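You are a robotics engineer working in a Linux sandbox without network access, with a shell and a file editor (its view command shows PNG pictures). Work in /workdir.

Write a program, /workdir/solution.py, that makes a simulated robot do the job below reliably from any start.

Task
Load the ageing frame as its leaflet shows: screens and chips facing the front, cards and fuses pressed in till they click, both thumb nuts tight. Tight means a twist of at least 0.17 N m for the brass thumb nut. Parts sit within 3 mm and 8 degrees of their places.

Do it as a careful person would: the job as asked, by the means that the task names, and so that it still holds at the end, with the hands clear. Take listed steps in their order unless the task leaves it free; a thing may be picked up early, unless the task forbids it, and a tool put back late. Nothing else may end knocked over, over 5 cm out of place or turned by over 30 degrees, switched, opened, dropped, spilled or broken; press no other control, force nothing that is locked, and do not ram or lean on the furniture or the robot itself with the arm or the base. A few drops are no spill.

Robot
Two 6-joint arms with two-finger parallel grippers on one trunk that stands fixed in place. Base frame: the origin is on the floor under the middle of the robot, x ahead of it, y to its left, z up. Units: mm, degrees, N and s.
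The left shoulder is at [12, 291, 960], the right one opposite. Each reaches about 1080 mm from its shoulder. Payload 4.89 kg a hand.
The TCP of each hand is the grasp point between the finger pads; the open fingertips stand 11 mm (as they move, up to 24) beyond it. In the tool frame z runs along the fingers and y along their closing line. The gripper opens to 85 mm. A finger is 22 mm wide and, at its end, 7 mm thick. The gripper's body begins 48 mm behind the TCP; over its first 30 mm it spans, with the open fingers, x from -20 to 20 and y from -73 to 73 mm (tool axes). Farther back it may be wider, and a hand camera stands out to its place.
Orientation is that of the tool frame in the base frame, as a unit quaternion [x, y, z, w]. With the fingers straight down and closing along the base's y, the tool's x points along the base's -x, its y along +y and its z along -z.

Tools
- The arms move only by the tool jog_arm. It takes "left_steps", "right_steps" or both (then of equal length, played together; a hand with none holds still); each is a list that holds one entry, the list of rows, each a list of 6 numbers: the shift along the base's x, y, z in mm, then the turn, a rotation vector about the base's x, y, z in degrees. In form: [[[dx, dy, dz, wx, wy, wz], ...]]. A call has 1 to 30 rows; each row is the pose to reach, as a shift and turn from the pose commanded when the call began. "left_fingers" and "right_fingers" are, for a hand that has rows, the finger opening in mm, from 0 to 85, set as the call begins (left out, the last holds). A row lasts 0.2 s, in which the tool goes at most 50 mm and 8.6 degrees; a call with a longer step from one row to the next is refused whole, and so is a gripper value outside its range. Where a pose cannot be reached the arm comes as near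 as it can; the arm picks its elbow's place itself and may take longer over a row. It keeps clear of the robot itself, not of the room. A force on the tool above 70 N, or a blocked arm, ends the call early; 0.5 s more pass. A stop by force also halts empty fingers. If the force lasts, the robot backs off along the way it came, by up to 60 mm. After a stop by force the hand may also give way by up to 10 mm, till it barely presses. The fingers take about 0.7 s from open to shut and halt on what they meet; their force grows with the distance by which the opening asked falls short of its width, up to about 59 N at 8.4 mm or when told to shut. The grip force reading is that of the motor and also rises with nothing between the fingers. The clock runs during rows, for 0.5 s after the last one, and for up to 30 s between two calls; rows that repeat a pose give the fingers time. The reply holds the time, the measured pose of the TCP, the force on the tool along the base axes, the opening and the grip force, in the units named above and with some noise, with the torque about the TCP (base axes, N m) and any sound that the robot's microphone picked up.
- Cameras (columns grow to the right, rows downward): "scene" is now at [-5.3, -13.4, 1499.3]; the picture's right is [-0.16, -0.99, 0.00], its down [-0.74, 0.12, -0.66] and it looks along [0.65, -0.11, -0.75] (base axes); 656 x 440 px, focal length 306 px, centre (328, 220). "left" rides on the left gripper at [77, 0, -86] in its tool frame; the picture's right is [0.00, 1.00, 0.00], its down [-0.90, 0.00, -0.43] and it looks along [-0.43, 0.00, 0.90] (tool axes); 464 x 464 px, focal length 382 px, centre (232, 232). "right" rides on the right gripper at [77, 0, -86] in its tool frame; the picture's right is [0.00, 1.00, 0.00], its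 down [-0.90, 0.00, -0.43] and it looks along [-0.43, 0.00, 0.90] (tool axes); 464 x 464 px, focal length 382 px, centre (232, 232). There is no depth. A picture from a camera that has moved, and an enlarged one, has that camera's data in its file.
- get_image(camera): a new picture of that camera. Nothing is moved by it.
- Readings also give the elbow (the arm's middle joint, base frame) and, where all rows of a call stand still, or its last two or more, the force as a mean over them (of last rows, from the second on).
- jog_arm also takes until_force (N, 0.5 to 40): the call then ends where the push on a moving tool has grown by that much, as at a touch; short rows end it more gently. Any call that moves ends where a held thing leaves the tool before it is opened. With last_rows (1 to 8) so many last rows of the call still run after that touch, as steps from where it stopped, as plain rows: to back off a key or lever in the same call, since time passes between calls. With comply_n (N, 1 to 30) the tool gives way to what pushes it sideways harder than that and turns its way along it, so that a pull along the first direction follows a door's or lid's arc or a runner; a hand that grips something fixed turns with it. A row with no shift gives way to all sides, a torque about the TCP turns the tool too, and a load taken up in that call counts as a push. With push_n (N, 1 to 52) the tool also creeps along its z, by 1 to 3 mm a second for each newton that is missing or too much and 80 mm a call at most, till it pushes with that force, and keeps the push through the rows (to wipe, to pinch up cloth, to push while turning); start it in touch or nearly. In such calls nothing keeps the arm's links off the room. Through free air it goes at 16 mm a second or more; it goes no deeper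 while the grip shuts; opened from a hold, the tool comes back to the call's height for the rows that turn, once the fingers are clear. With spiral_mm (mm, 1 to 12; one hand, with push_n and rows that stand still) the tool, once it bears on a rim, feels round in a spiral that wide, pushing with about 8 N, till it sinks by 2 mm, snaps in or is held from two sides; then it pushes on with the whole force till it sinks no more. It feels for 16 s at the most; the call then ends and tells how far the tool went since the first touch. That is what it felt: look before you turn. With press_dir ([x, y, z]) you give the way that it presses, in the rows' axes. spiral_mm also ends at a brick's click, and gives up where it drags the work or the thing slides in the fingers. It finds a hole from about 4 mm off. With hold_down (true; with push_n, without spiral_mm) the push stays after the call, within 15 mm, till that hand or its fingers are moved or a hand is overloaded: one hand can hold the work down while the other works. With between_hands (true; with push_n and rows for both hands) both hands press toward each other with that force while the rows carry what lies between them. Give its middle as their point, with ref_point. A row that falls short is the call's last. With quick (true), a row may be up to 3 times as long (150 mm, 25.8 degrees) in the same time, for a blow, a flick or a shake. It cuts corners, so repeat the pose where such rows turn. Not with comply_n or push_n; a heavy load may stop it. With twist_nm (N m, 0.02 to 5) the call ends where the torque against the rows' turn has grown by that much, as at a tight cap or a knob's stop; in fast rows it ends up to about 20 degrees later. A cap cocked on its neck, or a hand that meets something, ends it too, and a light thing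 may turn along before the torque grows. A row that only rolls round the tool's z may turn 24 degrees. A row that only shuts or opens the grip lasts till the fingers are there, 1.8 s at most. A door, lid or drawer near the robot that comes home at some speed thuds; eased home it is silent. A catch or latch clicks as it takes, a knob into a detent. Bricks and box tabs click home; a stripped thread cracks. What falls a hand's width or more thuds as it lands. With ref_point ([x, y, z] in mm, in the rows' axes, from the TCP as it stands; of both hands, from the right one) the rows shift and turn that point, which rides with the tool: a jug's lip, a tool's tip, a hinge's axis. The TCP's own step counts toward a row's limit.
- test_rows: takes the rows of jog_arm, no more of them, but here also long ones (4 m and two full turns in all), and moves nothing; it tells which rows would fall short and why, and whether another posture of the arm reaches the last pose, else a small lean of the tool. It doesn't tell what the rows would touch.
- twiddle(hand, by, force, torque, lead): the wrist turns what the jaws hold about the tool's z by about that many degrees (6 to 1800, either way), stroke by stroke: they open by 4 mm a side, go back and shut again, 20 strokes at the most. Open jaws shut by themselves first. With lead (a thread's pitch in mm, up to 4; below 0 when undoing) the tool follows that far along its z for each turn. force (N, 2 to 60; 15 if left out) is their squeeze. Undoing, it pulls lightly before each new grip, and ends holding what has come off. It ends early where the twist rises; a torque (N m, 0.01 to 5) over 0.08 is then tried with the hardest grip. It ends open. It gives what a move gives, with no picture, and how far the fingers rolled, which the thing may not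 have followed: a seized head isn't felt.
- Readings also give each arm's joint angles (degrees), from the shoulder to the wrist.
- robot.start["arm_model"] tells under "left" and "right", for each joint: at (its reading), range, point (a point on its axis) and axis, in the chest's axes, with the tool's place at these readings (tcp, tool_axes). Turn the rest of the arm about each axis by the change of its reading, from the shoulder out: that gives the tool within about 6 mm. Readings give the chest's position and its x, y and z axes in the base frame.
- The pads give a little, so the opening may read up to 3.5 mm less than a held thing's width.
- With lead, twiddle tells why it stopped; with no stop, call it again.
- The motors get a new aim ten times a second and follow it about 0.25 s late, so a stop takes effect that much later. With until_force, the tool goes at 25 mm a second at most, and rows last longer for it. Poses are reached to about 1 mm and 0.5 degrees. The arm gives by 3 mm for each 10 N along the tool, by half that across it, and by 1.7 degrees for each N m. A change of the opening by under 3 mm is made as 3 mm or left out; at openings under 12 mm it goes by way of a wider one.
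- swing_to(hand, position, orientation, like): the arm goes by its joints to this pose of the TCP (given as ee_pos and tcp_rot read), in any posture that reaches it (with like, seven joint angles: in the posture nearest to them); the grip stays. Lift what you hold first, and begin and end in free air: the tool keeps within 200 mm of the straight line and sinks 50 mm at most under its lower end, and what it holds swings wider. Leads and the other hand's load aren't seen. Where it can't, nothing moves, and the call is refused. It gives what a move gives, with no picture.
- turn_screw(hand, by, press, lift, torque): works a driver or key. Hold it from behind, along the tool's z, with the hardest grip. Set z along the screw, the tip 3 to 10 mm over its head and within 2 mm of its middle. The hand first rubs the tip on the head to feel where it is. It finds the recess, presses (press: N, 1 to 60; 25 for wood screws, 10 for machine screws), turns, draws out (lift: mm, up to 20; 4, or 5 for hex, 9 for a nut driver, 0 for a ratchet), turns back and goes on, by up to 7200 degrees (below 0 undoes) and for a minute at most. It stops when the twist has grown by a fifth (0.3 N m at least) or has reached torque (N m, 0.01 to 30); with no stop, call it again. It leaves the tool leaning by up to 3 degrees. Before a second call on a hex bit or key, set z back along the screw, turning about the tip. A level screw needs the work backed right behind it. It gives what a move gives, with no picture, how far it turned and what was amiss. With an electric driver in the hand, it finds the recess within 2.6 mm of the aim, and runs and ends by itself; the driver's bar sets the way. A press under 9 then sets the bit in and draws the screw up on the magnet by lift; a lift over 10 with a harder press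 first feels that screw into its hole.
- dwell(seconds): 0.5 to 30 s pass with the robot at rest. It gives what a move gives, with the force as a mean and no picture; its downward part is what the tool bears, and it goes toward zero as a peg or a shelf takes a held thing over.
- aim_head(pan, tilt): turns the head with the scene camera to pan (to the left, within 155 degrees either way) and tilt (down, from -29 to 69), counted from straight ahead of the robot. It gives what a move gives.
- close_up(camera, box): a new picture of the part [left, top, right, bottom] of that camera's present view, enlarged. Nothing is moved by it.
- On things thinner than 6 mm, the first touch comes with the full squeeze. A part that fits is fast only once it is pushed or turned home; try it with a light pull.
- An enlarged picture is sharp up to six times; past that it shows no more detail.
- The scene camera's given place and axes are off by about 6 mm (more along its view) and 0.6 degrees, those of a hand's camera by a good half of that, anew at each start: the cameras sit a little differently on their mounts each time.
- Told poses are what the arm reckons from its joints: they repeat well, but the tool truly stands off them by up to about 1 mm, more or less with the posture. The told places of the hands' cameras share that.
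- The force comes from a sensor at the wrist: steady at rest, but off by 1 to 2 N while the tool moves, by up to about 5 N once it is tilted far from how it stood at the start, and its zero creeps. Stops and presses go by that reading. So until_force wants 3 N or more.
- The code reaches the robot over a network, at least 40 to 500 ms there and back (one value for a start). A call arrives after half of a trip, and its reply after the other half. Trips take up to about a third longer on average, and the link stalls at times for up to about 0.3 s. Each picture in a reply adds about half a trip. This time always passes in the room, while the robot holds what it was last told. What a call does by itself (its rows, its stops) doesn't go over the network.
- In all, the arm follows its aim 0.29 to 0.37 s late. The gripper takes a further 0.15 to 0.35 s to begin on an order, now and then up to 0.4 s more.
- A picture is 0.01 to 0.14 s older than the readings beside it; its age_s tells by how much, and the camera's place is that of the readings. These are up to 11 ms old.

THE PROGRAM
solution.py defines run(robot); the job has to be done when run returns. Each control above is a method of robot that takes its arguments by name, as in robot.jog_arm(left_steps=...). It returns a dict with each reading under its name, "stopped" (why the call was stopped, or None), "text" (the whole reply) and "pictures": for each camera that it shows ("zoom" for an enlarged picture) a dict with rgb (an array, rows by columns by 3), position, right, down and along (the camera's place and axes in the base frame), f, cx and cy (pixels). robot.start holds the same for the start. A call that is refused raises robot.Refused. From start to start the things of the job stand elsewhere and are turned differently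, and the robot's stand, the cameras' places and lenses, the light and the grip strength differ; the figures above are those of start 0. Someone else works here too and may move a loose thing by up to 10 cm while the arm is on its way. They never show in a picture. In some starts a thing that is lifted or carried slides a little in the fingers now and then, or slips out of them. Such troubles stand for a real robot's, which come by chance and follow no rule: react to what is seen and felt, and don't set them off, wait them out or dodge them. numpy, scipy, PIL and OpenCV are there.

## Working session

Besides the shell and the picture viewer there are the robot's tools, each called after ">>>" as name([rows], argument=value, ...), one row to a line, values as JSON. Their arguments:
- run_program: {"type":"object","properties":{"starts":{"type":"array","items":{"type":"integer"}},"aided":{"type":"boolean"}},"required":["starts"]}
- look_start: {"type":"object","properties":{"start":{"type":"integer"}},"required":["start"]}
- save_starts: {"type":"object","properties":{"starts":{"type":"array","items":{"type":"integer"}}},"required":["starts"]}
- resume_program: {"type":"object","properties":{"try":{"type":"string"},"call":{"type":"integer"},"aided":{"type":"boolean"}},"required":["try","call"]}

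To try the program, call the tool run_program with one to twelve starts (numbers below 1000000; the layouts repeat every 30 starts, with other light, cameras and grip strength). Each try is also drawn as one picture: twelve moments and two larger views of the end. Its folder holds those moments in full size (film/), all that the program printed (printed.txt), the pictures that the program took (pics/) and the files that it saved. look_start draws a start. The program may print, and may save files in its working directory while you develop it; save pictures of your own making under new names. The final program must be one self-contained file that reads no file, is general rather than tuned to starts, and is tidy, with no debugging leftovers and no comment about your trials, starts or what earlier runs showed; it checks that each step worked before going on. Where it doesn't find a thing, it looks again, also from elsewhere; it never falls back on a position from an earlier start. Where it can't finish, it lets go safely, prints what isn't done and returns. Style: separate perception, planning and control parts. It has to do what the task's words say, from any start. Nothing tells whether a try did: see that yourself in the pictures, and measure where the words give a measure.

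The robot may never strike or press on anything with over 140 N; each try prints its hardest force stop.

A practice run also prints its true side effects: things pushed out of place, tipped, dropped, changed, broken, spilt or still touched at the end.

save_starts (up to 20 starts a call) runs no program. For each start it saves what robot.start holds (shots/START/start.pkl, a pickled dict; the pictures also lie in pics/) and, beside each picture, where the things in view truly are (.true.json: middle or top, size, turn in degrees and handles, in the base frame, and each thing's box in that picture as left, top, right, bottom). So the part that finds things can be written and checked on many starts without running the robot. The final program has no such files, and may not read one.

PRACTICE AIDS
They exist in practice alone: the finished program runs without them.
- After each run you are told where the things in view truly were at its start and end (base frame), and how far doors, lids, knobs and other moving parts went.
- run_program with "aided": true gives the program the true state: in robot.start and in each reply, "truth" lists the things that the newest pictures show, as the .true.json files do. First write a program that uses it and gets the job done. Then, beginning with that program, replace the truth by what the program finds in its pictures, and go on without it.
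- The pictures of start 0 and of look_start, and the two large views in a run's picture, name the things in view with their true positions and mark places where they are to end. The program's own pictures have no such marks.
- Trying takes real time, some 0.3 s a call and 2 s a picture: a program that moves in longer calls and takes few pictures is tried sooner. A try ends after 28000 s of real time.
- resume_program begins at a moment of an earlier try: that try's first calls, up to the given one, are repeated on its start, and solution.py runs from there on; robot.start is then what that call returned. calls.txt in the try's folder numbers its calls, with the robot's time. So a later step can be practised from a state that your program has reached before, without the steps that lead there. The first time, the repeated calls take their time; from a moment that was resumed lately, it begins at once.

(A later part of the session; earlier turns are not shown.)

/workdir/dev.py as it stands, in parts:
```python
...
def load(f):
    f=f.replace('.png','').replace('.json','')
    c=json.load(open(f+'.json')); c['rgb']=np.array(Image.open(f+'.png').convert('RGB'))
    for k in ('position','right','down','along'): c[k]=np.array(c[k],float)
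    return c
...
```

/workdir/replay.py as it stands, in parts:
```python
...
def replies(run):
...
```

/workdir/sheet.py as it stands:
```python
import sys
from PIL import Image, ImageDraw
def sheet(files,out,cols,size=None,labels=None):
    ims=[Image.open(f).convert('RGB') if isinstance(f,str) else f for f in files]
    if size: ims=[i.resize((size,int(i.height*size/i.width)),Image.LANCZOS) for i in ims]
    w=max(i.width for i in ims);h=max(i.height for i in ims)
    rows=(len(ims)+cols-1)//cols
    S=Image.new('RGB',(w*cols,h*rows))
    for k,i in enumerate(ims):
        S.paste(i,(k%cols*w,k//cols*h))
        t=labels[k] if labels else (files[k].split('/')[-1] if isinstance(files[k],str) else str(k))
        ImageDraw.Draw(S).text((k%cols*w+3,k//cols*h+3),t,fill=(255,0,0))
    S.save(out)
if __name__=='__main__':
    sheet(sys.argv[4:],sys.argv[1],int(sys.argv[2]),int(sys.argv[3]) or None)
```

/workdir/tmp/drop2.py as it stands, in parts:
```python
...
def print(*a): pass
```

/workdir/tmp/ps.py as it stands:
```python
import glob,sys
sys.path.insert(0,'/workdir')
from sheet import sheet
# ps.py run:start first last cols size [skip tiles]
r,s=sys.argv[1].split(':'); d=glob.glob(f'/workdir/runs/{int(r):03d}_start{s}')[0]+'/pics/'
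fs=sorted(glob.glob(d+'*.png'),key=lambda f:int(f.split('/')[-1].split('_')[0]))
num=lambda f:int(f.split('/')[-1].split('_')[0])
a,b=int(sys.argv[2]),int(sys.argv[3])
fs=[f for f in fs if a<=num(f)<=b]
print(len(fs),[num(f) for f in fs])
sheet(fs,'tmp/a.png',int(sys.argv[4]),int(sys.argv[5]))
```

```bash
cd /workdir; grep -h "passed its limit" runs/*/log.txt | cut -c1-260 | tail -20; grep -n "def tip_reach" -A12 src/*.py; grep -n "def finger_solids" -A12 src/*.py
```

```text
[146 245s]   > jog_arm r 4 {push_n:52, press_dir:(0, 0, -1)} [ 681.2 -144.8  812.5] F [-1.6 -2.   3.8] M [ 0.01 -0.09  0.01] w 0.00 g 35.00 heard: snap | stops so far: 1, the hardest at 70 N | stopped in row 4 (right hand): the force on the tool passed its lim
[149 267s]   > jog_arm r 8 {} [ 702.7 -175.5  800.8] F [-0.8  0.9  0.7] M [-0.12 -0.12  0.01] w 5.20 g 56.20 stops so far: 1, the hardest at 70 N | stopped in row 4 (right hand): the force on the tool passed its limit at 70 N (the readings are from after the s
[152 273s]   > jog_arm r 30 {} [ 716.  -203.   800.2] F [-4.8  1.7  2.4] M [0.05 0.01 0.01] w 5.20 g 56.10 stops so far: 2, the hardest at 77 N | stopped in row 21 (right hand): the force on the tool passed its limit at 77 N (the readings are from after the st
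[155 290s]   > jog_arm r 30 {} [ 754.  -271.   795.9] F [-3.9  5.3  2.8] M [ 0.04 -0.11 -0.04] w 5.20 g 56.20 stops so far: 3, the hardest at 77 N | stopped in row 13 (right hand): the force on the tool passed its limit at 72 N (the readings are from after the
[216 414s]   > jog_arm r 1 {right_fingers:25.00} [ 659.6 -164.1  793.8] F [-3.  -0.5  3.9] M [-0.06 -0.14 -0.13] w 21.30 g 0.00 stops so far: 4, the hardest at 77 N | stopped in row 1 (right hand): the force on the tool passed its limit at 70 N (the readings a
[259 522s]   > jog_arm r 1 {right_fingers:25.00} [ 690.1 -196.9  794. ] F [-1.8 -0.8  3.1] M [-0.09 -0.1  -0.14] w 20.80 g 0.00 stops so far: 5, the hardest at 77 N | stopped in row 1 (right hand): the force on the tool passed its limit at 70 N (the readings a
[825 893s]   > jog_arm r 1 {right_fingers:25.00} [ 592.3 -163.2  793.2] F [-1.1 -1.4  4.1] M [ 0.03 -0.04 -0.11] w 21.70 g 0.10 stops so far: 1, the hardest at 70 N | stopped in row 1 (right hand): the force on the tool passed its limit at 70 N (the readings a
[80 156s]   > jog_arm r 4 {push_n:50, press_dir:(0, 0, -1)} [742.  -82.9 820.3] F [-3.2 -1.5  2.3] M [0.09 0.18 0.03] w 8.00 g 54.70 heard: snap | stops so far: 1, the hardest at 70 N | stopped in row 4 (right hand): the force on the tool passed its limit at 7
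[149 283s]   > jog_arm r 4 {push_n:30, press_dir:(0, 0, -1)} [ 833.8 -174.9  822.5] F [-3.8  0.   0.7] M [-0.23  0.01 -0.08] w 8.00 g 54.90 heard: snap | stops so far: 2, the hardest at 70 N | stopped in row 4 (right hand): the force on the tool passed its lim
[274 529s]   > jog_arm r 9 {until_force:40} [ 743.4 -138.7  813.1] F [-1.  -0.9  4.5] M [-0.02  0.15 -0.03] w 0.00 g 56.90 heard: snap | stops so far: 1, the hardest at 70 N | stopped in row 9 (right hand): the force on the tool passed its limit at 70 N (the r
[305 616s]   > jog_arm r 4 {push_n:10, press_dir:(0, 0, -1), spiral_mm:2.50} [ 715.2 -363.8  773.6] F [-1.4  0.5  1.1] M [-0.04 -0.05 -0.16] w 19.20 g 80.00 the right tool went since the first touch: [0.4, 3.9, -3.1] | stops so far: 1, the hardest at 70 N | st
[1147 2705s]   > jog_arm r 1 {right_fingers:0.00} [ 604.4 -204.3  817.6] F [ 4.8 -4.5  2.8] M [-0.01 -0.26  0.34] w 2.80 g 56.90 heard: pop | stops so far: 1, the hardest at 70 N | stopped in row 1 (right hand): the force on the tool passed its limit at 70 N (
[871 2207s]   > jog_arm r 1 {right_fingers:0.00} [ 393.8 -161.2  780.3] F [-4.3  0.3 19.4] M [0.28 0.28 0.01] w 8.40 g 7.00 stops so far: 1, the hardest at 70 N | stopped in row 1 (right hand): the force on the tool passed its limit at 70 N (the readings are f
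src/20_kit.py:146:def tip_reach(opening):
src/20_kit.py-147-    """How far the fingertips stand beyond the TCP."""
src/20_kit.py-148-    return float(np.interp(opening, (0, 20, 30, 40, 50, 60, 72, 85), (24, 24, 23.4, 22.5, 21.1, 19, 15.7, 11)))
src/20_kit.py-149-
src/20_kit.py-150-
src/20_kit.py-151-def finger_solids(opening):
src/20_kit.py-152-    tip, inner = tip_reach(opening), opening / 2
src/20_kit.py-153-    return [box((-half, half), (side * (inner + near), side * (inner + far)), (tip - back, tip - front))
src/20_kit.py-154-            for side in (-1, 1)
src/20_kit.py-155-            for half, near, far, front, back in ((11, 0, 7.5, 0, 38), (7.5, 7, 14, 5, 40), (14, 0, 31, 38, 56))]
src/20_kit.py-156-
src/20_kit.py-157-
src/20_kit.py-158-def hand_solids(opening):
src/20_kit.py:151:def finger_solids(opening):
src/20_kit.py-152-    tip, inner = tip_reach(opening), opening / 2
src/20_kit.py-153-    return [box((-half, half), (side * (inner + near), side * (inner + far)), (tip - back, tip - front))
src/20_kit.py-154-            for side in (-1, 1)
src/20_kit.py-155-            for half, near, far, front, back in ((11, 0, 7.5, 0, 38), (7.5, 7, 14, 5, 40), (14, 0, 31, 38, 56))]
src/20_kit.py-156-
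src/20_kit.py-157-
src/20_kit.py-158-def hand_solids(opening):
src/20_kit.py-159-    """Boxes round the fingers, their links, the gripper's body, its camera and the wrist, in the tool's frame."""
src/20_kit.py-160-    tip = tip_reach(opening)
src/20_kit.py-161-    links = min(opening / 2 + 46, 76)
src/20_kit.py-162-    return finger_solids(opening) + [
src/20_kit.py-163-        block(0, 0, 39, 2 * links, (tip - 74, tip - 54)), block(0, 0, 39, 2 * max(links, 66), (-100, tip - 74)),
```

```bash
cd /workdir && cat > tmp/cl.py <<'E'
import glob,pickle,numpy as np,collections
from scipy.spatial.transform import Rotation
rows=[]
for f in sorted(glob.glob('/workdir/runs/0[2-4]*/replies.pkl')):
    if int(f.split('/')[-2][:3])<25: continue
    prev=None
    with open(f,'rb') as h:
        while True:
            try: n,name,kw,r=pickle.load(h)
            except Exception: break
            if name=='jog_arm' and prev is not None:
                side='left' if 'left_steps' in kw else 'right'
                if kw.get(side+'_fingers')==0 and len(kw[side+'_steps'][0])==1 and prev[side+'_grip_width']>3:
                    lean=np.degrees(np.arccos(-Rotation.from_quat(prev[side+'_tcp_rot']).as_matrix()[2,2]))
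                    rows.append((f.split('/')[-2],n,prev[side+'_grip_width'],r[side+'_grip_width'],lean,prev[side+'_ee_pos'][2],prev[side+'_ft_force'][2],r[side+'_ft_force'][2],np.linalg.norm(r[side+'_ft_force'][:2]),bool(r['stopped'])))
            if 'right_ee_pos' in r: prev=r
pickle.dump(rows,open('/workdir/tmp/cl.pkl','wb'))
g=collections.defaultdict(list)
for r in rows: g[(round(r[2]), int(round(r[4]/15)*15))].append(r)
for k in sorted(g):
    v=g[k]
    if len(v)<3: continue
    fz=np.array([r[7] for r in v]); w=np.array([r[3] for r in v]); fs=np.array([r[8] for r in v])
    print(k,len(v),'w med %.1f min %.1f'%(np.median(w),w.min()),'Fz med %.1f max %.1f'%(np.median(fz),fz.max()),'side max %.1f'%fs.max(),'stops',sum(r[9] for r in v),'escaped',int((w<np.median(w)-3).sum()))
E
python3 tmp/cl.py
cat > solution.py <<'E'
import numpy as np
def run(robot):
    def go(rows, **k):
        r = robot.jog_arm(right_steps=[rows], **k)
        print(k, r['right_ee_pos'], 'F', r['right_ft_force'], 'M', r['right_moment'], 'w', r['right_grip_width'], 'g', r['right_gripper_force'], r['stopped'])
        return r
    def pic():
        robot.close_up(camera='right', box=[172, 190, 292, 310])
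    still = [[0] * 6]
    pic()
    for w in (21.5, 17.8, 14.5, 11, 0):
        go(still, right_fingers=w); pic()
E
```

```text
/workdir/tmp/cl.py:14: RuntimeWarning: invalid value encountered in arccos
  lean=np.degrees(np.arccos(-Rotation.from_quat(prev[side+'_tcp_rot']).as_matrix()[2,2]))
Traceback (most recent call last):
  File "/workdir/tmp/cl.py", line 19, in <module>
    for r in rows: g[(round(r[2]), int(round(r[4]/15)*15))].append(r)
                                       ~~~~~^^^^^^^^^
ValueError: cannot convert float NaN to integer
```

>>> resume_program(try="046_start360", call=228)

```text
start 360: the program ran to its end; ended at 524 s after 11 calls; force stops 0; side effects: ag fuse0 is still touched; picture: runs/050_start360/film.png
truly, at the start (base frame, mm): brown module cradle middle [517.0, -243.0, 766.0], turned 160.0 degrees; burn-in display middle [423.0, -120.0, 774.0], turned -45.0 degrees; brown module cradle middle [563.0, 57.0, 766.0], turned -47.0 degrees; burn-in display middle [447.0, -96.0, 774.0], turned -45.0 degrees; brown module cradle middle [671.0, 185.0, 766.0], turned 90.0 degrees; burn-in display middle [471.0, -72.0, 774.0], turned -45.0 degrees; brown module cradle middle [643.0, 98.0, 766.0], turned -47.0 degrees; burn-in display middle [495.0, -48.0, 774.0], turned -45.0 degrees; red clamp bar middle [767.0, -87.0, 744.0], turned -46.0 degrees; purple blade fuse middle [693.0, -394.0, 743.0], turned 154.0 degrees; green driver card middle [848.0, -323.0, 766.0], turned -45.0 degrees; purple blade fuse middle [779.0, -467.0, 743.0], turned -172.0 degrees; green driver card middle [872.0, -299.0, 766.0], turned -45.0 degrees; purple blade fuse middle [757.0, -383.0, 747.0], turned -42.0 degrees; green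 driver card middle [920.0, -251.0, 766.0], turned -45.0 degrees; purple blade fuse middle [800.0, -353.0, 755.0], turned -45.0 degrees
truly, at the end (base frame, mm): brown module cradle middle [517.0, -243.0, 766.0], turned 160.0 degrees; burn-in display middle [423.0, -120.0, 774.0], turned -45.0 degrees; brown module cradle middle [563.0, 57.0, 766.0], turned -47.0 degrees; burn-in display middle [447.0, -96.0, 774.0], turned -45.0 degrees; brown module cradle middle [671.0, 185.0, 766.0], turned 90.0 degrees; burn-in display middle [471.0, -72.0, 774.0], turned -45.0 degrees; brown module cradle middle [643.0, 98.0, 766.0], turned -47.0 degrees; burn-in display middle [495.0, -48.0, 774.0], turned -45.0 degrees; red clamp bar middle [767.0, -87.0, 744.0], turned -46.0 degrees; purple blade fuse middle [693.0, -394.0, 743.0], turned 154.0 degrees; green driver card middle [738.0, -149.0, 790.0], turned -45.0 degrees; green driver card middle [706.0, -118.0, 790.0], turned -45.0 degrees; purple blade fuse middle [757.0, -383.0, 747.0], turned -42.0 degrees; green driver card middle [800.0, -211.0, 790.0], turned -45.0 degrees; green driver card middle [769.0, -180.0, 790.0], turned -45.0 degrees; blue pattern card middle [667.0, -78.0, 790.0], turned -45.0 degrees
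{'right_fingers': 21.5} [695.0, -390.5, 763.9] F [-0.1, 1.2, 0.4] M [-0.15, -0.02, 0.01] w 21.6 g 0.0 None
{'right_fingers': 17.8} [695.0, -390.5, 764.0] F [0.2, 0.6, 0.5] M [-0.09, 0.04, 0.01] w 18.9 g 4.4 None
{'right_fingers': 14.5} [695.0, -390.6, 764.0] F [0.4, 1.1, 0.5] M [-0.17, 0.05, 0.02] w 18.9 g 17.4 None
{'right_fingers': 11} [695.0, -390.5, 764.0] F [0.0, 1.1, 0.2] M [-0.16, 0.0, 0.02] w 18.9 g 36.7 None
{'right_fingers': 0} [695.0, -390.5, 764.0] F [0.4, 1.3, -0.1] M [-0.18, 0.06, 0.02] w 18.9 g 37.6 None
```

```bash
cd /workdir && sed -i 's/np.arccos(-Rotation.from_quat(prev\[side+._tcp_rot.\]).as_matrix()\[2,2\])/np.arccos(np.clip(-Rotation.from_quat(prev[side+"_tcp_rot"]).as_matrix()[2,2],-1,1))/' tmp/cl.py && python3 tmp/cl.py
cat > solution.py <<'E'
import numpy as np
def run(robot):
    def go(rows, **k):
        r = robot.jog_arm(right_steps=[rows], **k)
        print(k, r['right_ee_pos'], 'F', r['right_ft_force'], 'w', r['right_grip_width'], 'g', r['right_gripper_force'], r['stopped'])
        return r
    still = [[0] * 6]
    for k in range(6):
        r = go(still, right_fingers=0)
        if r['stopped'] or r['right_grip_width'] < 16: break
        robot.jog_arm(right_steps=[still], right_fingers=25)
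E
```

```text
(11, 0) 38 w med 0.0 min 0.0 Fz med -0.5 max 1.4 side max 1.8 stops 0 escaped 0
(12, 0) 49 w med 5.2 min 5.0 Fz med 0.2 max 1.6 side max 1.5 stops 0 escaped 0
(13, 0) 600 w med 5.1 min 1.9 Fz med 0.3 max 2.4 side max 4.5 stops 0 escaped 197
(13, 15) 23 w med 2.1 min 1.9 Fz med -0.1 max 1.3 side max 5.4 stops 0 escaped 0
(13, 30) 5 w med 6.4 min 2.2 Fz med 0.5 max 3.1 side max 8.0 stops 0 escaped 1
(13, 60) 3 w med 2.1 min 2.0 Fz med -1.2 max 4.0 side max 4.3 stops 0 escaped 0
(14, 0) 196 w med 2.0 min 0.0 Fz med 0.3 max 2.8 side max 3.4 stops 0 escaped 0
(14, 15) 15 w med 2.1 min 0.0 Fz med 0.3 max 1.3 side max 6.0 stops 0 escaped 0
(14, 30) 3 w med 6.4 min 6.4 Fz med -0.5 max 0.0 side max 13.7 stops 0 escaped 0
(16, 0) 41 w med 8.0 min 0.0 Fz med 0.4 max 1.6 side max 1.8 stops 0 escaped 4
(16, 15) 6 w med 8.0 min 0.0 Fz med 0.3 max 1.6 side max 1.2 stops 0 escaped 1
(16, 30) 4 w med 8.0 min 0.0 Fz med 0.8 max 1.0 side max 2.8 stops 0 escaped 1
(17, 0) 408 w med 8.0 min 0.0 Fz med 0.4 max 2.6 side max 2.9 stops 0 escaped 19
(17, 15) 48 w med 8.0 min 0.0 Fz med 0.1 max 1.6 side max 2.1 stops 0 escaped 2
(17, 30) 17 w med 8.1 min 7.9 Fz med 0.6 max 3.0 side max 3.0 stops 0 escaped 0
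(18, 0) 58 w med 8.0 min 0.0 Fz med 0.3 max 1.1 side max 2.6 stops 0 escaped 12
(18, 15) 7 w med 8.2 min 0.0 Fz med 0.3 max 0.9 side max 1.1 stops 0 escaped 1
(18, 30) 3 w med 8.0 min 0.0 Fz med 1.0 max 1.2 side max 1.6 stops 0 escaped 1
(21, 0) 5 w med 14.0 min 13.9 Fz med 0.8 max 3.5 side max 1.6 stops 0 escaped 0
(22, 0) 61 w med 14.0 min 0.0 Fz med 0.5 max 1.6 side max 2.0 stops 0 escaped 5
(22, 15) 6 w med 14.1 min 13.9 Fz med 0.1 max 1.1 side max 1.7 stops 0 escaped 0
(22, 30) 13 w med 14.0 min 13.9 Fz med 2.1 max 3.9 side max 4.9 stops 0 escaped 0
(22, 45) 4 w med 13.9 min 13.9 Fz med 0.3 max 1.3 side max 9.4 stops 0 escaped 0
(22, 60) 10 w med 13.9 min 13.9 Fz med 0.0 max 5.0 side max 4.3 stops 0 escaped 0
(24, 0) 22 w med 18.9 min 14.5 Fz med 1.1 max 5.4 side max 1.8 stops 0 escaped 3
(24, 15) 4 w med 17.3 min 15.8 Fz med 1.1 max 3.2 side max 1.2 stops 0 escaped 0
(24, 60) 8 w med 18.8 min 18.6 Fz med 1.1 max 6.4 side max 4.4 stops 0 escaped 0
(25, 0) 70 w med 18.8 min 0.0 Fz med 1.0 max 7.2 side max 2.0 stops 0 escaped 12
(25, 15) 10 w med 18.9 min 18.7 Fz med 2.5 max 4.6 side max 2.7 stops 0 escaped 0
(25, 30) 11 w med 18.8 min 18.6 Fz med 1.0 max 3.0 side max 2.8 stops 0 escaped 0
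(25, 45) 9 w med 18.9 min 18.7 Fz med 2.1 max 7.1 side max 3.0 stops 0 escaped 0
(25, 60) 76 w med 18.8 min 0.0 Fz med 1.1 max 7.7 side max 5.4 stops 0 escaped 1
(26, 0) 114 w med 16.0 min 15.8 Fz med 0.4 max 5.1 side max 4.2 stops 0 escaped 0
(26, 45) 3 w med 18.9 min 18.9 Fz med 0.8 max 3.2 side max 2.6 stops 0 escaped 0
(26, 60) 21 w med 18.8 min 18.7 Fz med 1.4 max 7.0 side max 3.3 stops 0 escaped 0
(27, 0) 8 w med 19.8 min 19.1 Fz med 1.4 max 4.3 side max 3.1 stops 0 escaped 0
(28, 0) 340 w med 20.0 min 0.0 Fz med 0.6 max 2.8 side max 2.1 stops 0 escaped 3
(28, 15) 52 w med 20.0 min 0.0 Fz med 0.8 max 2.8 side max 2.3 stops 0 escaped 1
(28, 30) 3 w med 19.8 min 0.0 Fz med -0.1 max 0.2 side max 1.6 stops 0 escaped 1
(29, 0) 45 w med 0.0 min 0.0 Fz med 0.1 max 2.0 side max 1.8 stops 0 escaped 0
(29, 15) 4 w med 0.0 min 0.0 Fz med 0.4 max 2.7 side max 1.5 stops 0 escaped 0
(29, 30) 3 w med 0.0 min 0.0 Fz med 0.2 max 4.7 side max 8.0 stops 0 escaped 0
(30, 0) 5 w med 24.4 min 22.8 Fz med 1.8 max 5.4 side max 1.7 stops 0 escaped 0
(31, 0) 9 w med 0.0 min 0.0 Fz med 0.0 max 1.3 side max 1.0 stops 0 escaped 0
(32, 0) 16 w med 22.4 min 0.0 Fz med 0.5 max 2.2 side max 1.3 stops 0 escaped 4
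(33, 0) 156 w med 23.1 min 0.0 Fz med 0.4 max 2.5 side max 1.7 stops 0 escaped 7
(34, 0) 23 w med 23.5 min 0.0 Fz med 0.4 max 1.5 side max 1.2 stops 0 escaped 2
(41, 0) 3 w med 34.0 min 33.9 Fz med 2.4 max 4.5 side max 2.6 stops 0 escaped 0
(41, 30) 14 w med 34.0 min 33.8 Fz med 3.2 max 4.9 side max 2.2 stops 0 escaped 0
(41, 45) 5 w med 34.0 min 33.8 Fz med 3.6 max 5.8 side max 3.0 stops 0 escaped 0
(42, 30) 8 w med 34.0 min 33.9 Fz med 0.2 max 3.7 side max 11.3 stops 0 escaped 0
(51, 0) 5 w med 43.9 min 9.9 Fz med 0.4 max 15.3 side max 5.9 stops 0 escaped 1
(51, 15) 4 w med 28.4 min 10.1 Fz med 6.2 max 8.7 side max 25.1 stops 0 escaped 2
(55, 0) 5 w med 0.0 min 0.0 Fz med 4.9 max 20.6 side max 4.5 stops 1 escaped 0
(55, 15) 9 w med 48.8 min 48.6 Fz med 0.4 max 3.1 side max 2.5 stops 0 escaped 0
(55, 30) 5 w med 48.6 min 0.0 Fz med 3.6 max 7.5 side max 3.3 stops 1 escaped 1
(59, 15) 4 w med 52.0 min 52.0 Fz med 2.2 max 3.4 side max 2.5 stops 0 escaped 0
(59, 30) 4 w med 52.0 min 51.8 Fz med 4.9 max 5.5 side max 1.0 stops 0 escaped 0
(59, 45) 5 w med 52.1 min 52.0 Fz med 4.9 max 7.1 side max 3.4 stops 0 escaped 0
(72, 0) 7 w med 65.9 min 29.2 Fz med 3.4 max 17.4 side max 27.2 stops 0 escaped 1
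(72, 15) 5 w med 65.2 min 0.0 Fz med 6.1 max 10.0 side max 5.6 stops 0 escaped 2
(72, 30) 19 w med 66.0 min 2.8 Fz med 3.7 max 33.6 side max 13.7 stops 2 escaped 2
(72, 45) 6 w med 65.9 min 65.9 Fz med 4.2 max 7.0 side max 6.1 stops 0 escaped 0
(72, 60) 9 w med 66.0 min 65.9 Fz med 2.9 max 6.4 side max 4.6 stops 0 escaped 0
```

>>> resume_program(try="046_start360", call=228)

```text
start 360: the program ran to its end; ended at 517 s after 1 calls; force stops 1, the hardest at 126 N; side effects: ag fuse0 is still touched; picture: runs/051_start360/film.png
truly, at the start (base frame, mm): brown module cradle middle [517.0, -243.0, 766.0], turned 160.0 degrees; burn-in display middle [423.0, -120.0, 774.0], turned -45.0 degrees; brown module cradle middle [563.0, 57.0, 766.0], turned -47.0 degrees; burn-in display middle [447.0, -96.0, 774.0], turned -45.0 degrees; brown module cradle middle [671.0, 185.0, 766.0], turned 90.0 degrees; burn-in display middle [471.0, -72.0, 774.0], turned -45.0 degrees; brown module cradle middle [643.0, 98.0, 766.0], turned -47.0 degrees; burn-in display middle [495.0, -48.0, 774.0], turned -45.0 degrees; red clamp bar middle [767.0, -87.0, 744.0], turned -46.0 degrees; purple blade fuse middle [693.0, -394.0, 743.0], turned 154.0 degrees; green driver card middle [848.0, -323.0, 766.0], turned -45.0 degrees; purple blade fuse middle [779.0, -467.0, 743.0], turned -172.0 degrees; green driver card middle [872.0, -299.0, 766.0], turned -45.0 degrees; purple blade fuse middle [757.0, -383.0, 747.0], turned -42.0 degrees; green driver card middle [920.0, -251.0, 766.0], turned -45.0 degrees; purple blade fuse middle [800.0, -353.0, 755.0], turned -45.0 degrees
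truly, at the end (base frame, mm): brown module cradle middle [517.0, -243.0, 766.0], turned 160.0 degrees; burn-in display middle [423.0, -120.0, 774.0], turned -45.0 degrees; brown module cradle middle [563.0, 57.0, 766.0], turned -47.0 degrees; burn-in display middle [447.0, -96.0, 774.0], turned -45.0 degrees; brown module cradle middle [671.0, 185.0, 766.0], turned 90.0 degrees; burn-in display middle [471.0, -72.0, 774.0], turned -45.0 degrees; brown module cradle middle [643.0, 98.0, 766.0], turned -47.0 degrees; burn-in display middle [495.0, -48.0, 774.0], turned -45.0 degrees; red clamp bar middle [767.0, -87.0, 744.0], turned -46.0 degrees; purple blade fuse middle [705.0, -402.0, 770.0], turned -24.0 degrees; green driver card middle [738.0, -149.0, 790.0], turned -45.0 degrees; green driver card middle [706.0, -118.0, 790.0], turned -45.0 degrees; purple blade fuse middle [757.0, -383.0, 747.0], turned -42.0 degrees; green driver card middle [800.0, -211.0, 790.0], turned -45.0 degrees; green driver card middle [769.0, -180.0, 790.0], turned -45.0 degrees; blue pattern card middle [667.0, -78.0, 790.0], turned -45.0 degrees
{'right_fingers': 0} [703.3, -395.8, 792.4] F [0.1, 1.9, 3.3] w 5.2 g 46.0 stopped in row 1 (right hand): the force on the tool passed its limit at 126 N (the readings are from after the stop); the commanded pose is now the measured one
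```

```bash
cd /workdir && python3 - <<'E'
import pickle
rows=pickle.load(open('tmp/cl.pkl','rb'))
import collections
n=0
for r in rows:
    if 23.5<r[2]<25.6 and r[3]<17.5: print(r[0],r[1],'open %.1f w %.1f lean %.0f z %.1f Fz %.1f->%.1f'%r[2:8],r[9])
E
cat > solution.py <<'E'
import numpy as np
def run(robot):
    def go(rows, **k):
        r = robot.jog_arm(right_steps=[rows], **k)
        print(k, r['right_ee_pos'], 'F', r['right_ft_force'], 'w', r['right_grip_width'], 'g', r['right_gripper_force'], r['stopped'])
        return r
    still = [[0] * 6]
    go(still, right_fingers=17.8)
    go(still, right_fingers=0)
E
```

```text
025_start13 284 open 25.5 w 15.9 lean 0 z 765.9 Fz 0.3->0.4 False
027_start47 366 open 23.8 w 15.8 lean 18 z 772.5 Fz 0.1->0.4 False
028_start69 256 open 25.5 w 16.0 lean 0 z 764.6 Fz -0.8->-0.6 False
029_start61 292 open 25.5 w 16.1 lean 0 z 765.0 Fz -0.2->0.0 False
029_start71 370 open 25.5 w 16.1 lean 0 z 764.6 Fz 0.3->-0.1 False
030_start100 484 open 25.2 w 0.0 lean 0 z 933.9 Fz 0.4->-0.3 False
030_start101 439 open 24.9 w 0.0 lean 0 z 934.2 Fz -0.6->-0.3 False
030_start91 454 open 25.2 w 0.0 lean 0 z 915.8 Fz -0.6->-0.8 False
030_start92 952 open 24.8 w 0.0 lean 0 z 934.4 Fz 1.9->1.5 False
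030_start93 575 open 24.9 w 0.0 lean 0 z 935.5 Fz -1.1->-1.0 False
030_start93 673 open 24.1 w 15.9 lean 0 z 769.8 Fz 0.0->-0.5 False
030_start94 377 open 24.8 w 0.0 lean 0 z 896.8 Fz 0.0->0.6 False
030_start95 415 open 25.5 w 16.1 lean 0 z 765.2 Fz 0.9->0.5 False
030_start96 413 open 24.8 w 0.0 lean 0 z 916.4 Fz -0.6->-0.6 False
030_start96 513 open 24.1 w 15.8 lean 7 z 770.0 Fz 0.3->0.3 False
030_start96 632 open 24.1 w 15.8 lean 0 z 768.5 Fz 0.6->1.1 False
030_start98 531 open 24.8 w 0.0 lean 0 z 935.1 Fz 0.1->0.1 False
031_start103 431 open 24.1 w 16.1 lean 0 z 768.9 Fz 1.3->1.8 False
031_start111 323 open 25.5 w 16.0 lean 0 z 765.5 Fz 0.1->0.2 False
033_start123 707 open 24.8 w 0.0 lean 0 z 935.2 Fz 0.1->-0.2 False
033_start126 491 open 24.7 w 0.0 lean 0 z 934.6 Fz -0.5->-0.5 False
033_start127 867 open 24.0 w 16.0 lean 0 z 769.1 Fz 0.4->0.5 False
033_start128 378 open 25.2 w 0.0 lean 0 z 914.7 Fz -1.7->-1.5 False
033_start129 427 open 25.5 w 15.9 lean 0 z 764.2 Fz 1.0->1.4 False
033_start129 432 open 24.8 w 0.0 lean 0 z 914.8 Fz 0.3->0.7 False
033_start129 696 open 24.1 w 15.9 lean 37 z 784.0 Fz 1.0->1.3 False
033_start130 378 open 24.8 w 0.0 lean 55 z 763.3 Fz 1.2->0.3 False
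033_start130 437 open 24.1 w 14.5 lean 0 z 768.6 Fz -0.1->-0.6 False
033_start130 740 open 24.1 w 15.8 lean 16 z 771.9 Fz -1.1->-1.3 False
037_start134 258 open 25.5 w 16.1 lean 0 z 765.5 Fz 0.1->-0.1 False
037_start141 313 open 25.5 w 15.9 lean 0 z 765.3 Fz -0.1->0.2 False
043_start207 688 open 23.9 w 16.0 lean 0 z 768.5 Fz -0.3->-0.2 False
```

>>> resume_program(try="046_start360", call=228)

```text
start 360: the program ran to its end; ended at 518 s after 2 calls; force stops 1, the hardest at 126 N; side effects: none; picture: runs/052_start360/film.png
truly, at the start (base frame, mm): brown module cradle middle [517.0, -243.0, 766.0], turned 160.0 degrees; burn-in display middle [423.0, -120.0, 774.0], turned -45.0 degrees; brown module cradle middle [563.0, 57.0, 766.0], turned -47.0 degrees; burn-in display middle [447.0, -96.0, 774.0], turned -45.0 degrees; brown module cradle middle [671.0, 185.0, 766.0], turned 90.0 degrees; burn-in display middle [471.0, -72.0, 774.0], turned -45.0 degrees; brown module cradle middle [643.0, 98.0, 766.0], turned -47.0 degrees; burn-in display middle [495.0, -48.0, 774.0], turned -45.0 degrees; red clamp bar middle [767.0, -87.0, 744.0], turned -46.0 degrees; purple blade fuse middle [693.0, -394.0, 743.0], turned 154.0 degrees; green driver card middle [848.0, -323.0, 766.0], turned -45.0 degrees; purple blade fuse middle [779.0, -467.0, 743.0], turned -172.0 degrees; green driver card middle [872.0, -299.0, 766.0], turned -45.0 degrees; purple blade fuse middle [757.0, -383.0, 747.0], turned -42.0 degrees; green driver card middle [920.0, -251.0, 766.0], turned -45.0 degrees; purple blade fuse middle [800.0, -353.0, 755.0], turned -45.0 degrees
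truly, at the end (base frame, mm): brown module cradle middle [517.0, -243.0, 766.0], turned 160.0 degrees; burn-in display middle [423.0, -120.0, 774.0], turned -45.0 degrees; brown module cradle middle [563.0, 57.0, 766.0], turned -47.0 degrees; burn-in display middle [447.0, -96.0, 774.0], turned -45.0 degrees; brown module cradle middle [671.0, 185.0, 766.0], turned 90.0 degrees; burn-in display middle [471.0, -72.0, 774.0], turned -45.0 degrees; brown module cradle middle [643.0, 98.0, 766.0], turned -47.0 degrees; burn-in display middle [495.0, -48.0, 774.0], turned -45.0 degrees; red clamp bar middle [767.0, -87.0, 744.0], turned -46.0 degrees; purple blade fuse middle [697.0, -395.0, 743.0], turned 151.0 degrees; green driver card middle [738.0, -149.0, 790.0], turned -45.0 degrees; green driver card middle [706.0, -118.0, 790.0], turned -45.0 degrees; purple blade fuse middle [757.0, -383.0, 747.0], turned -42.0 degrees; green driver card middle [800.0, -211.0, 790.0], turned -45.0 degrees; green driver card middle [769.0, -180.0, 790.0], turned -45.0 degrees; blue pattern card middle [667.0, -78.0, 790.0], turned -45.0 degrees
{'right_fingers': 17.8} [703.4, -396.2, 791.7] F [0.2, 1.7, 2.9] w 17.6 g 0.1 stopped in row 1 (right hand): the force on the tool passed its limit at 126 N (the readings are from after the stop); the commanded pose is now the measured one
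{'right_fingers': 0} [704.6, -397.8, 788.0] F [0.1, 0.5, 0.6] w 0.0 g 38.8 None
```

```bash
cd /workdir && cat > solution.py <<'E'
import numpy as np
def run(robot):
    def go(rows, **k):
        r = robot.jog_arm(right_steps=[rows], **k)
        print(k, r['right_ee_pos'], 'F', r['right_ft_force'], 'w', r['right_grip_width'], 'g', r['right_gripper_force'], (r['stopped'] or '')[:90])
        return r
    still = [[0] * 6]
    go(still, right_fingers=20.3)
    robot.close_up(camera='right', box=[172, 190, 292, 310])
E
python3 tmp/ps.py 50:360 0 999 6 320
```

```text
6 [271, 273, 275, 277, 279, 281]
```

>>> resume_program(try="046_start360", call=228)

```text
start 360: the program ran to its end; ended at 517 s after 2 calls; force stops 0; side effects: ag fuse0 is still touched; picture: runs/053_start360/film.png
truly, at the start (base frame, mm): brown module cradle middle [517.0, -243.0, 766.0], turned 160.0 degrees; burn-in display middle [423.0, -120.0, 774.0], turned -45.0 degrees; brown module cradle middle [563.0, 57.0, 766.0], turned -47.0 degrees; burn-in display middle [447.0, -96.0, 774.0], turned -45.0 degrees; brown module cradle middle [671.0, 185.0, 766.0], turned 90.0 degrees; burn-in display middle [471.0, -72.0, 774.0], turned -45.0 degrees; brown module cradle middle [643.0, 98.0, 766.0], turned -47.0 degrees; burn-in display middle [495.0, -48.0, 774.0], turned -45.0 degrees; red clamp bar middle [767.0, -87.0, 744.0], turned -46.0 degrees; purple blade fuse middle [693.0, -394.0, 743.0], turned 154.0 degrees; green driver card middle [848.0, -323.0, 766.0], turned -45.0 degrees; purple blade fuse middle [779.0, -467.0, 743.0], turned -172.0 degrees; green driver card middle [872.0, -299.0, 766.0], turned -45.0 degrees; purple blade fuse middle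 [757.0, -383.0, 747.0], turned -42.0 degrees; green driver card middle [920.0, -251.0, 766.0], turned -45.0 degrees; purple blade fuse middle [800.0, -353.0, 755.0], turned -45.0 degrees
truly, at the end (base frame, mm): brown module cradle middle [517.0, -243.0, 766.0], turned 160.0 degrees; burn-in display middle [423.0, -120.0, 774.0], turned -45.0 degrees; brown module cradle middle [563.0, 57.0, 766.0], turned -47.0 degrees; burn-in display middle [447.0, -96.0, 774.0], turned -45.0 degrees; brown module cradle middle [671.0, 185.0, 766.0], turned 90.0 degrees; burn-in display middle [471.0, -72.0, 774.0], turned -45.0 degrees; brown module cradle middle [643.0, 98.0, 766.0], turned -47.0 degrees; burn-in display middle [495.0, -48.0, 774.0], turned -45.0 degrees; red clamp bar middle [767.0, -87.0, 744.0], turned -46.0 degrees; purple blade fuse middle [693.0, -393.0, 743.0], turned 154.0 degrees; green driver card middle [738.0, -149.0, 790.0], turned -45.0 degrees; green driver card middle [706.0, -118.0, 790.0], turned -45.0 degrees; purple blade fuse middle [757.0, -383.0, 747.0], turned -42.0 degrees; green driver card middle [800.0, -211.0, 790.0], turned -45.0 degrees; green driver card middle [769.0, -180.0, 790.0], turned -45.0 degrees; blue pattern card middle [667.0, -78.0, 790.0], turned -45.0 degrees
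{'right_fingers': 20.3} [694.9, -390.5, 764.0] F [0.0, 0.8, 1.3] w 18.9 g 0.9
```

View /workdir/tmp/a.png

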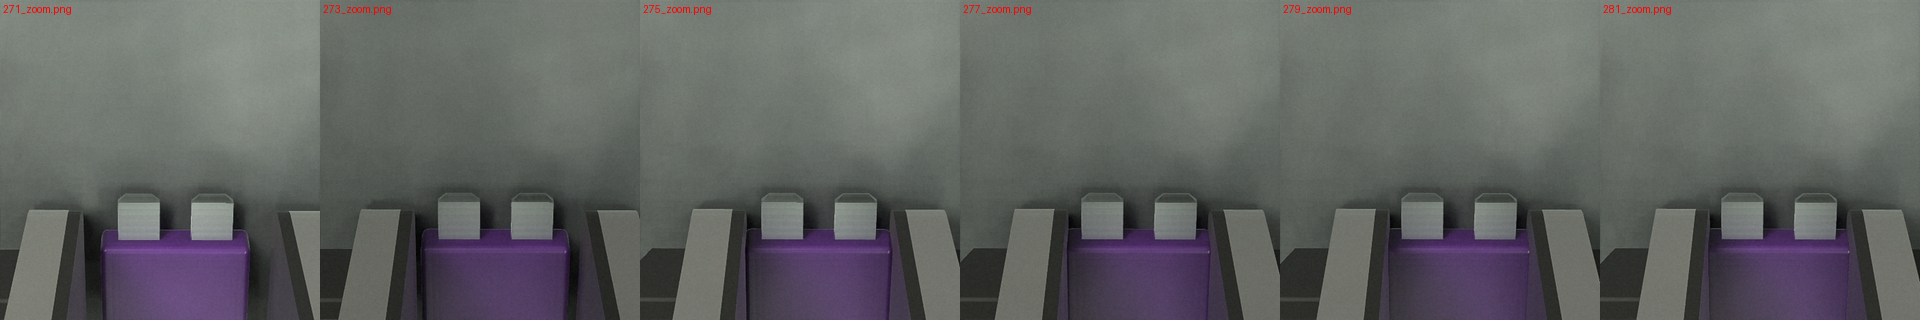

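```bash
cd /workdir && cat > tmp/cl2.py <<'E'
import glob,pickle,numpy as np,collections
from scipy.spatial.transform import Rotation
rows=[]
for f in sorted(glob.glob('/workdir/runs/0[2-4]*/replies.pkl')):
    if int(f.split('/')[-2][:3])<25: continue
    prev=None
    with open(f,'rb') as h:
        while True:
            try: n,name,kw,r=pickle.load(h)
            except Exception: break
            if name=='jog_arm' and prev is not None:
                side='left' if 'left_steps' in kw else 'right'
                if kw.get(side+'_fingers') is not None and len(kw[side+'_steps'][0])==1:
                    lean=np.degrees(np.arccos(np.clip(-Rotation.from_quat(prev[side+'_tcp_rot']).as_matrix()[2,2],-1,1)))
                    m=r.get(side+'_mean force')
                    if m is not None: rows.append((f.split('/')[-2],n,prev[side+'_grip_width'],r[side+'_grip_width'],lean,prev[side+'_ee_pos'][2],r[side+'_ee_pos'][2]-prev[side+'_ee_pos'][2],prev[side+'_ft_force'][2],m[2],np.linalg.norm(m),kw[side+'_fingers'],bool(prev['stopped']),bool(r['stopped'])))
            if 'right_ee_pos' in r and name!='close_up': prev=r
print(len(rows))
for closing in (True,False):
  for touch in (True,False):
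    v=np.array([r[9] for r in rows if (r[10]==0)==closing and r[11]==touch])
    if len(v): print('closing',closing,'after touch',touch,len(v),np.percentile(v,(50,90,99,100)).round(1))
for r in sorted(rows,key=lambda r:-r[9])[:25]: print(r[0],r[1],'open %.1f w %.1f lean %.0f z %.1f dz %.1f Fz0 %.1f meanFz %.1f |m| %.1f asked %.0f'%r[2:11],r[11:])
v=[r for r in rows if r[10]==0 and r[11] and 24.3<r[2]<25.6 and 18<r[3]<20]
print('fuse',len(v),np.percentile([r[9] for r in v],(50,90,99,100)),np.percentile([r[6] for r in v],(0,50,90,99,100)))
E
python3 tmp/cl2.py
```

```text
5351
closing True after touch True 214 [ 1.7  3.6 11.2 14.3]
closing True after touch False 2755 [ 0.9  2.   6.2 21.7]
closing False after touch True 2160 [1.  1.9 3.5 7.6]
closing False after touch False 222 [1.4 2.8 5.2 6.9]
030_start95 1147 open 72.5 w 2.8 lean 23 z 806.3 dz 11.3 Fz0 2.0 meanFz 12.3 |m| 21.7 asked 0 (False, True)
027_start42 131 open 51.1 w 12.8 lean 9 z 770.9 dz 4.9 Fz0 0.6 meanFz 4.3 |m| 16.8 asked 0 (False, False)
030_start95 2522 open 55.2 w 0.0 lean 0 z 759.9 dz 5.8 Fz0 2.0 meanFz 15.8 |m| 16.1 asked 0 (False, False)
030_start95 2506 open 55.2 w 0.0 lean 0 z 759.9 dz 5.5 Fz0 0.2 meanFz 14.1 |m| 14.3 asked 0 (True, False)
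033_start123 1285 open 13.6 w 8.0 lean 29 z 796.8 dz 1.5 Fz0 -0.8 meanFz -2.1 |m| 12.4 asked 0 (False, False)
033_start125 890 open 55.9 w 0.0 lean 1 z 774.0 dz 5.7 Fz0 -0.5 meanFz 11.5 |m| 11.8 asked 0 (True, False)
030_start93 180 open 50.8 w 9.9 lean 4 z 762.9 dz 6.9 Fz0 1.1 meanFz 11.2 |m| 11.7 asked 0 (True, False)
030_start96 891 open 6.9 w 2.3 lean 40 z 783.8 dz 0.0 Fz0 0.0 meanFz 1.0 |m| 11.1 asked 0 (False, False)
036_start123 1211 open 72.0 w 65.9 lean 30 z 759.3 dz 1.5 Fz0 3.6 meanFz 9.0 |m| 9.3 asked 0 (False, False)
030_start95 2538 open 55.2 w 0.0 lean 0 z 759.7 dz 6.2 Fz0 3.4 meanFz 8.8 |m| 9.1 asked 0 (False, True)
035_start127 1032 open 72.0 w 29.2 lean 1 z 815.9 dz 5.7 Fz0 -0.3 meanFz 5.1 |m| 8.3 asked 0 (False, False)
030_start95 249 open 24.8 w 18.9 lean 55 z 762.6 dz 0.1 Fz0 4.9 meanFz 6.6 |m| 8.3 asked 0 (False, False)
030_start93 302 open 41.5 w 34.5 lean 27 z 776.3 dz 0.9 Fz0 3.4 meanFz 3.5 |m| 8.1 asked 0 (False, False)
033_start126 272 open 24.7 w 18.6 lean 55 z 790.5 dz 0.2 Fz0 5.4 meanFz 7.5 |m| 8.1 asked 0 (False, False)
030_start101 732 open 72.4 w 65.9 lean 20 z 757.9 dz 2.2 Fz0 3.4 meanFz 7.9 |m| 8.0 asked 0 (False, False)
030_start96 1018 open 72.3 w 66.0 lean 38 z 759.0 dz 1.7 Fz0 1.3 meanFz 5.0 |m| 8.0 asked 0 (True, False)
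027_start43 2140 open 72.0 w 0.0 lean 20 z 771.5 dz 5.2 Fz0 -0.8 meanFz 6.5 |m| 7.9 asked 0 (False, False)
030_start94 642 open 14.1 w 22.5 lean 60 z 782.6 dz 0.0 Fz0 0.9 meanFz 0.3 |m| 7.6 asked 22 (True, False)
030_start92 888 open 24.8 w 18.8 lean 50 z 763.7 dz 0.1 Fz0 6.3 meanFz 7.0 |m| 7.5 asked 0 (False, False)
027_start44 87 open 59.2 w 52.0 lean 51 z 788.6 dz 1.1 Fz0 4.0 meanFz 6.3 |m| 7.3 asked 0 (False, False)
030_start101 758 open 72.4 w 65.9 lean 45 z 758.4 dz 1.5 Fz0 4.7 meanFz 6.9 |m| 7.2 asked 0 (False, False)
033_start123 1391 open 12.7 w 6.4 lean 30 z 798.1 dz 0.1 Fz0 -0.4 meanFz -1.9 |m| 7.2 asked 0 (False, False)
029_start61 247 open 25.5 w 18.9 lean 55 z 791.2 dz 0.2 Fz0 4.5 meanFz 6.7 |m| 7.1 asked 0 (False, False)
029_start62 542 open 66.1 w 71.6 lean 60 z 791.0 dz 0.0 Fz0 -3.3 meanFz -3.8 |m| 7.1 asked 72 (True, False)
030_start95 2743 open 72.5 w 30.8 lean 30 z 772.2 dz 16.0 Fz0 4.1 meanFz 7.0 |m| 7.0 asked 0 (False, True)
fuse 146 [1.6204128  3.52028514 4.45132598 5.16530735] [0.  0.2 0.4 0.4 0.5]
```

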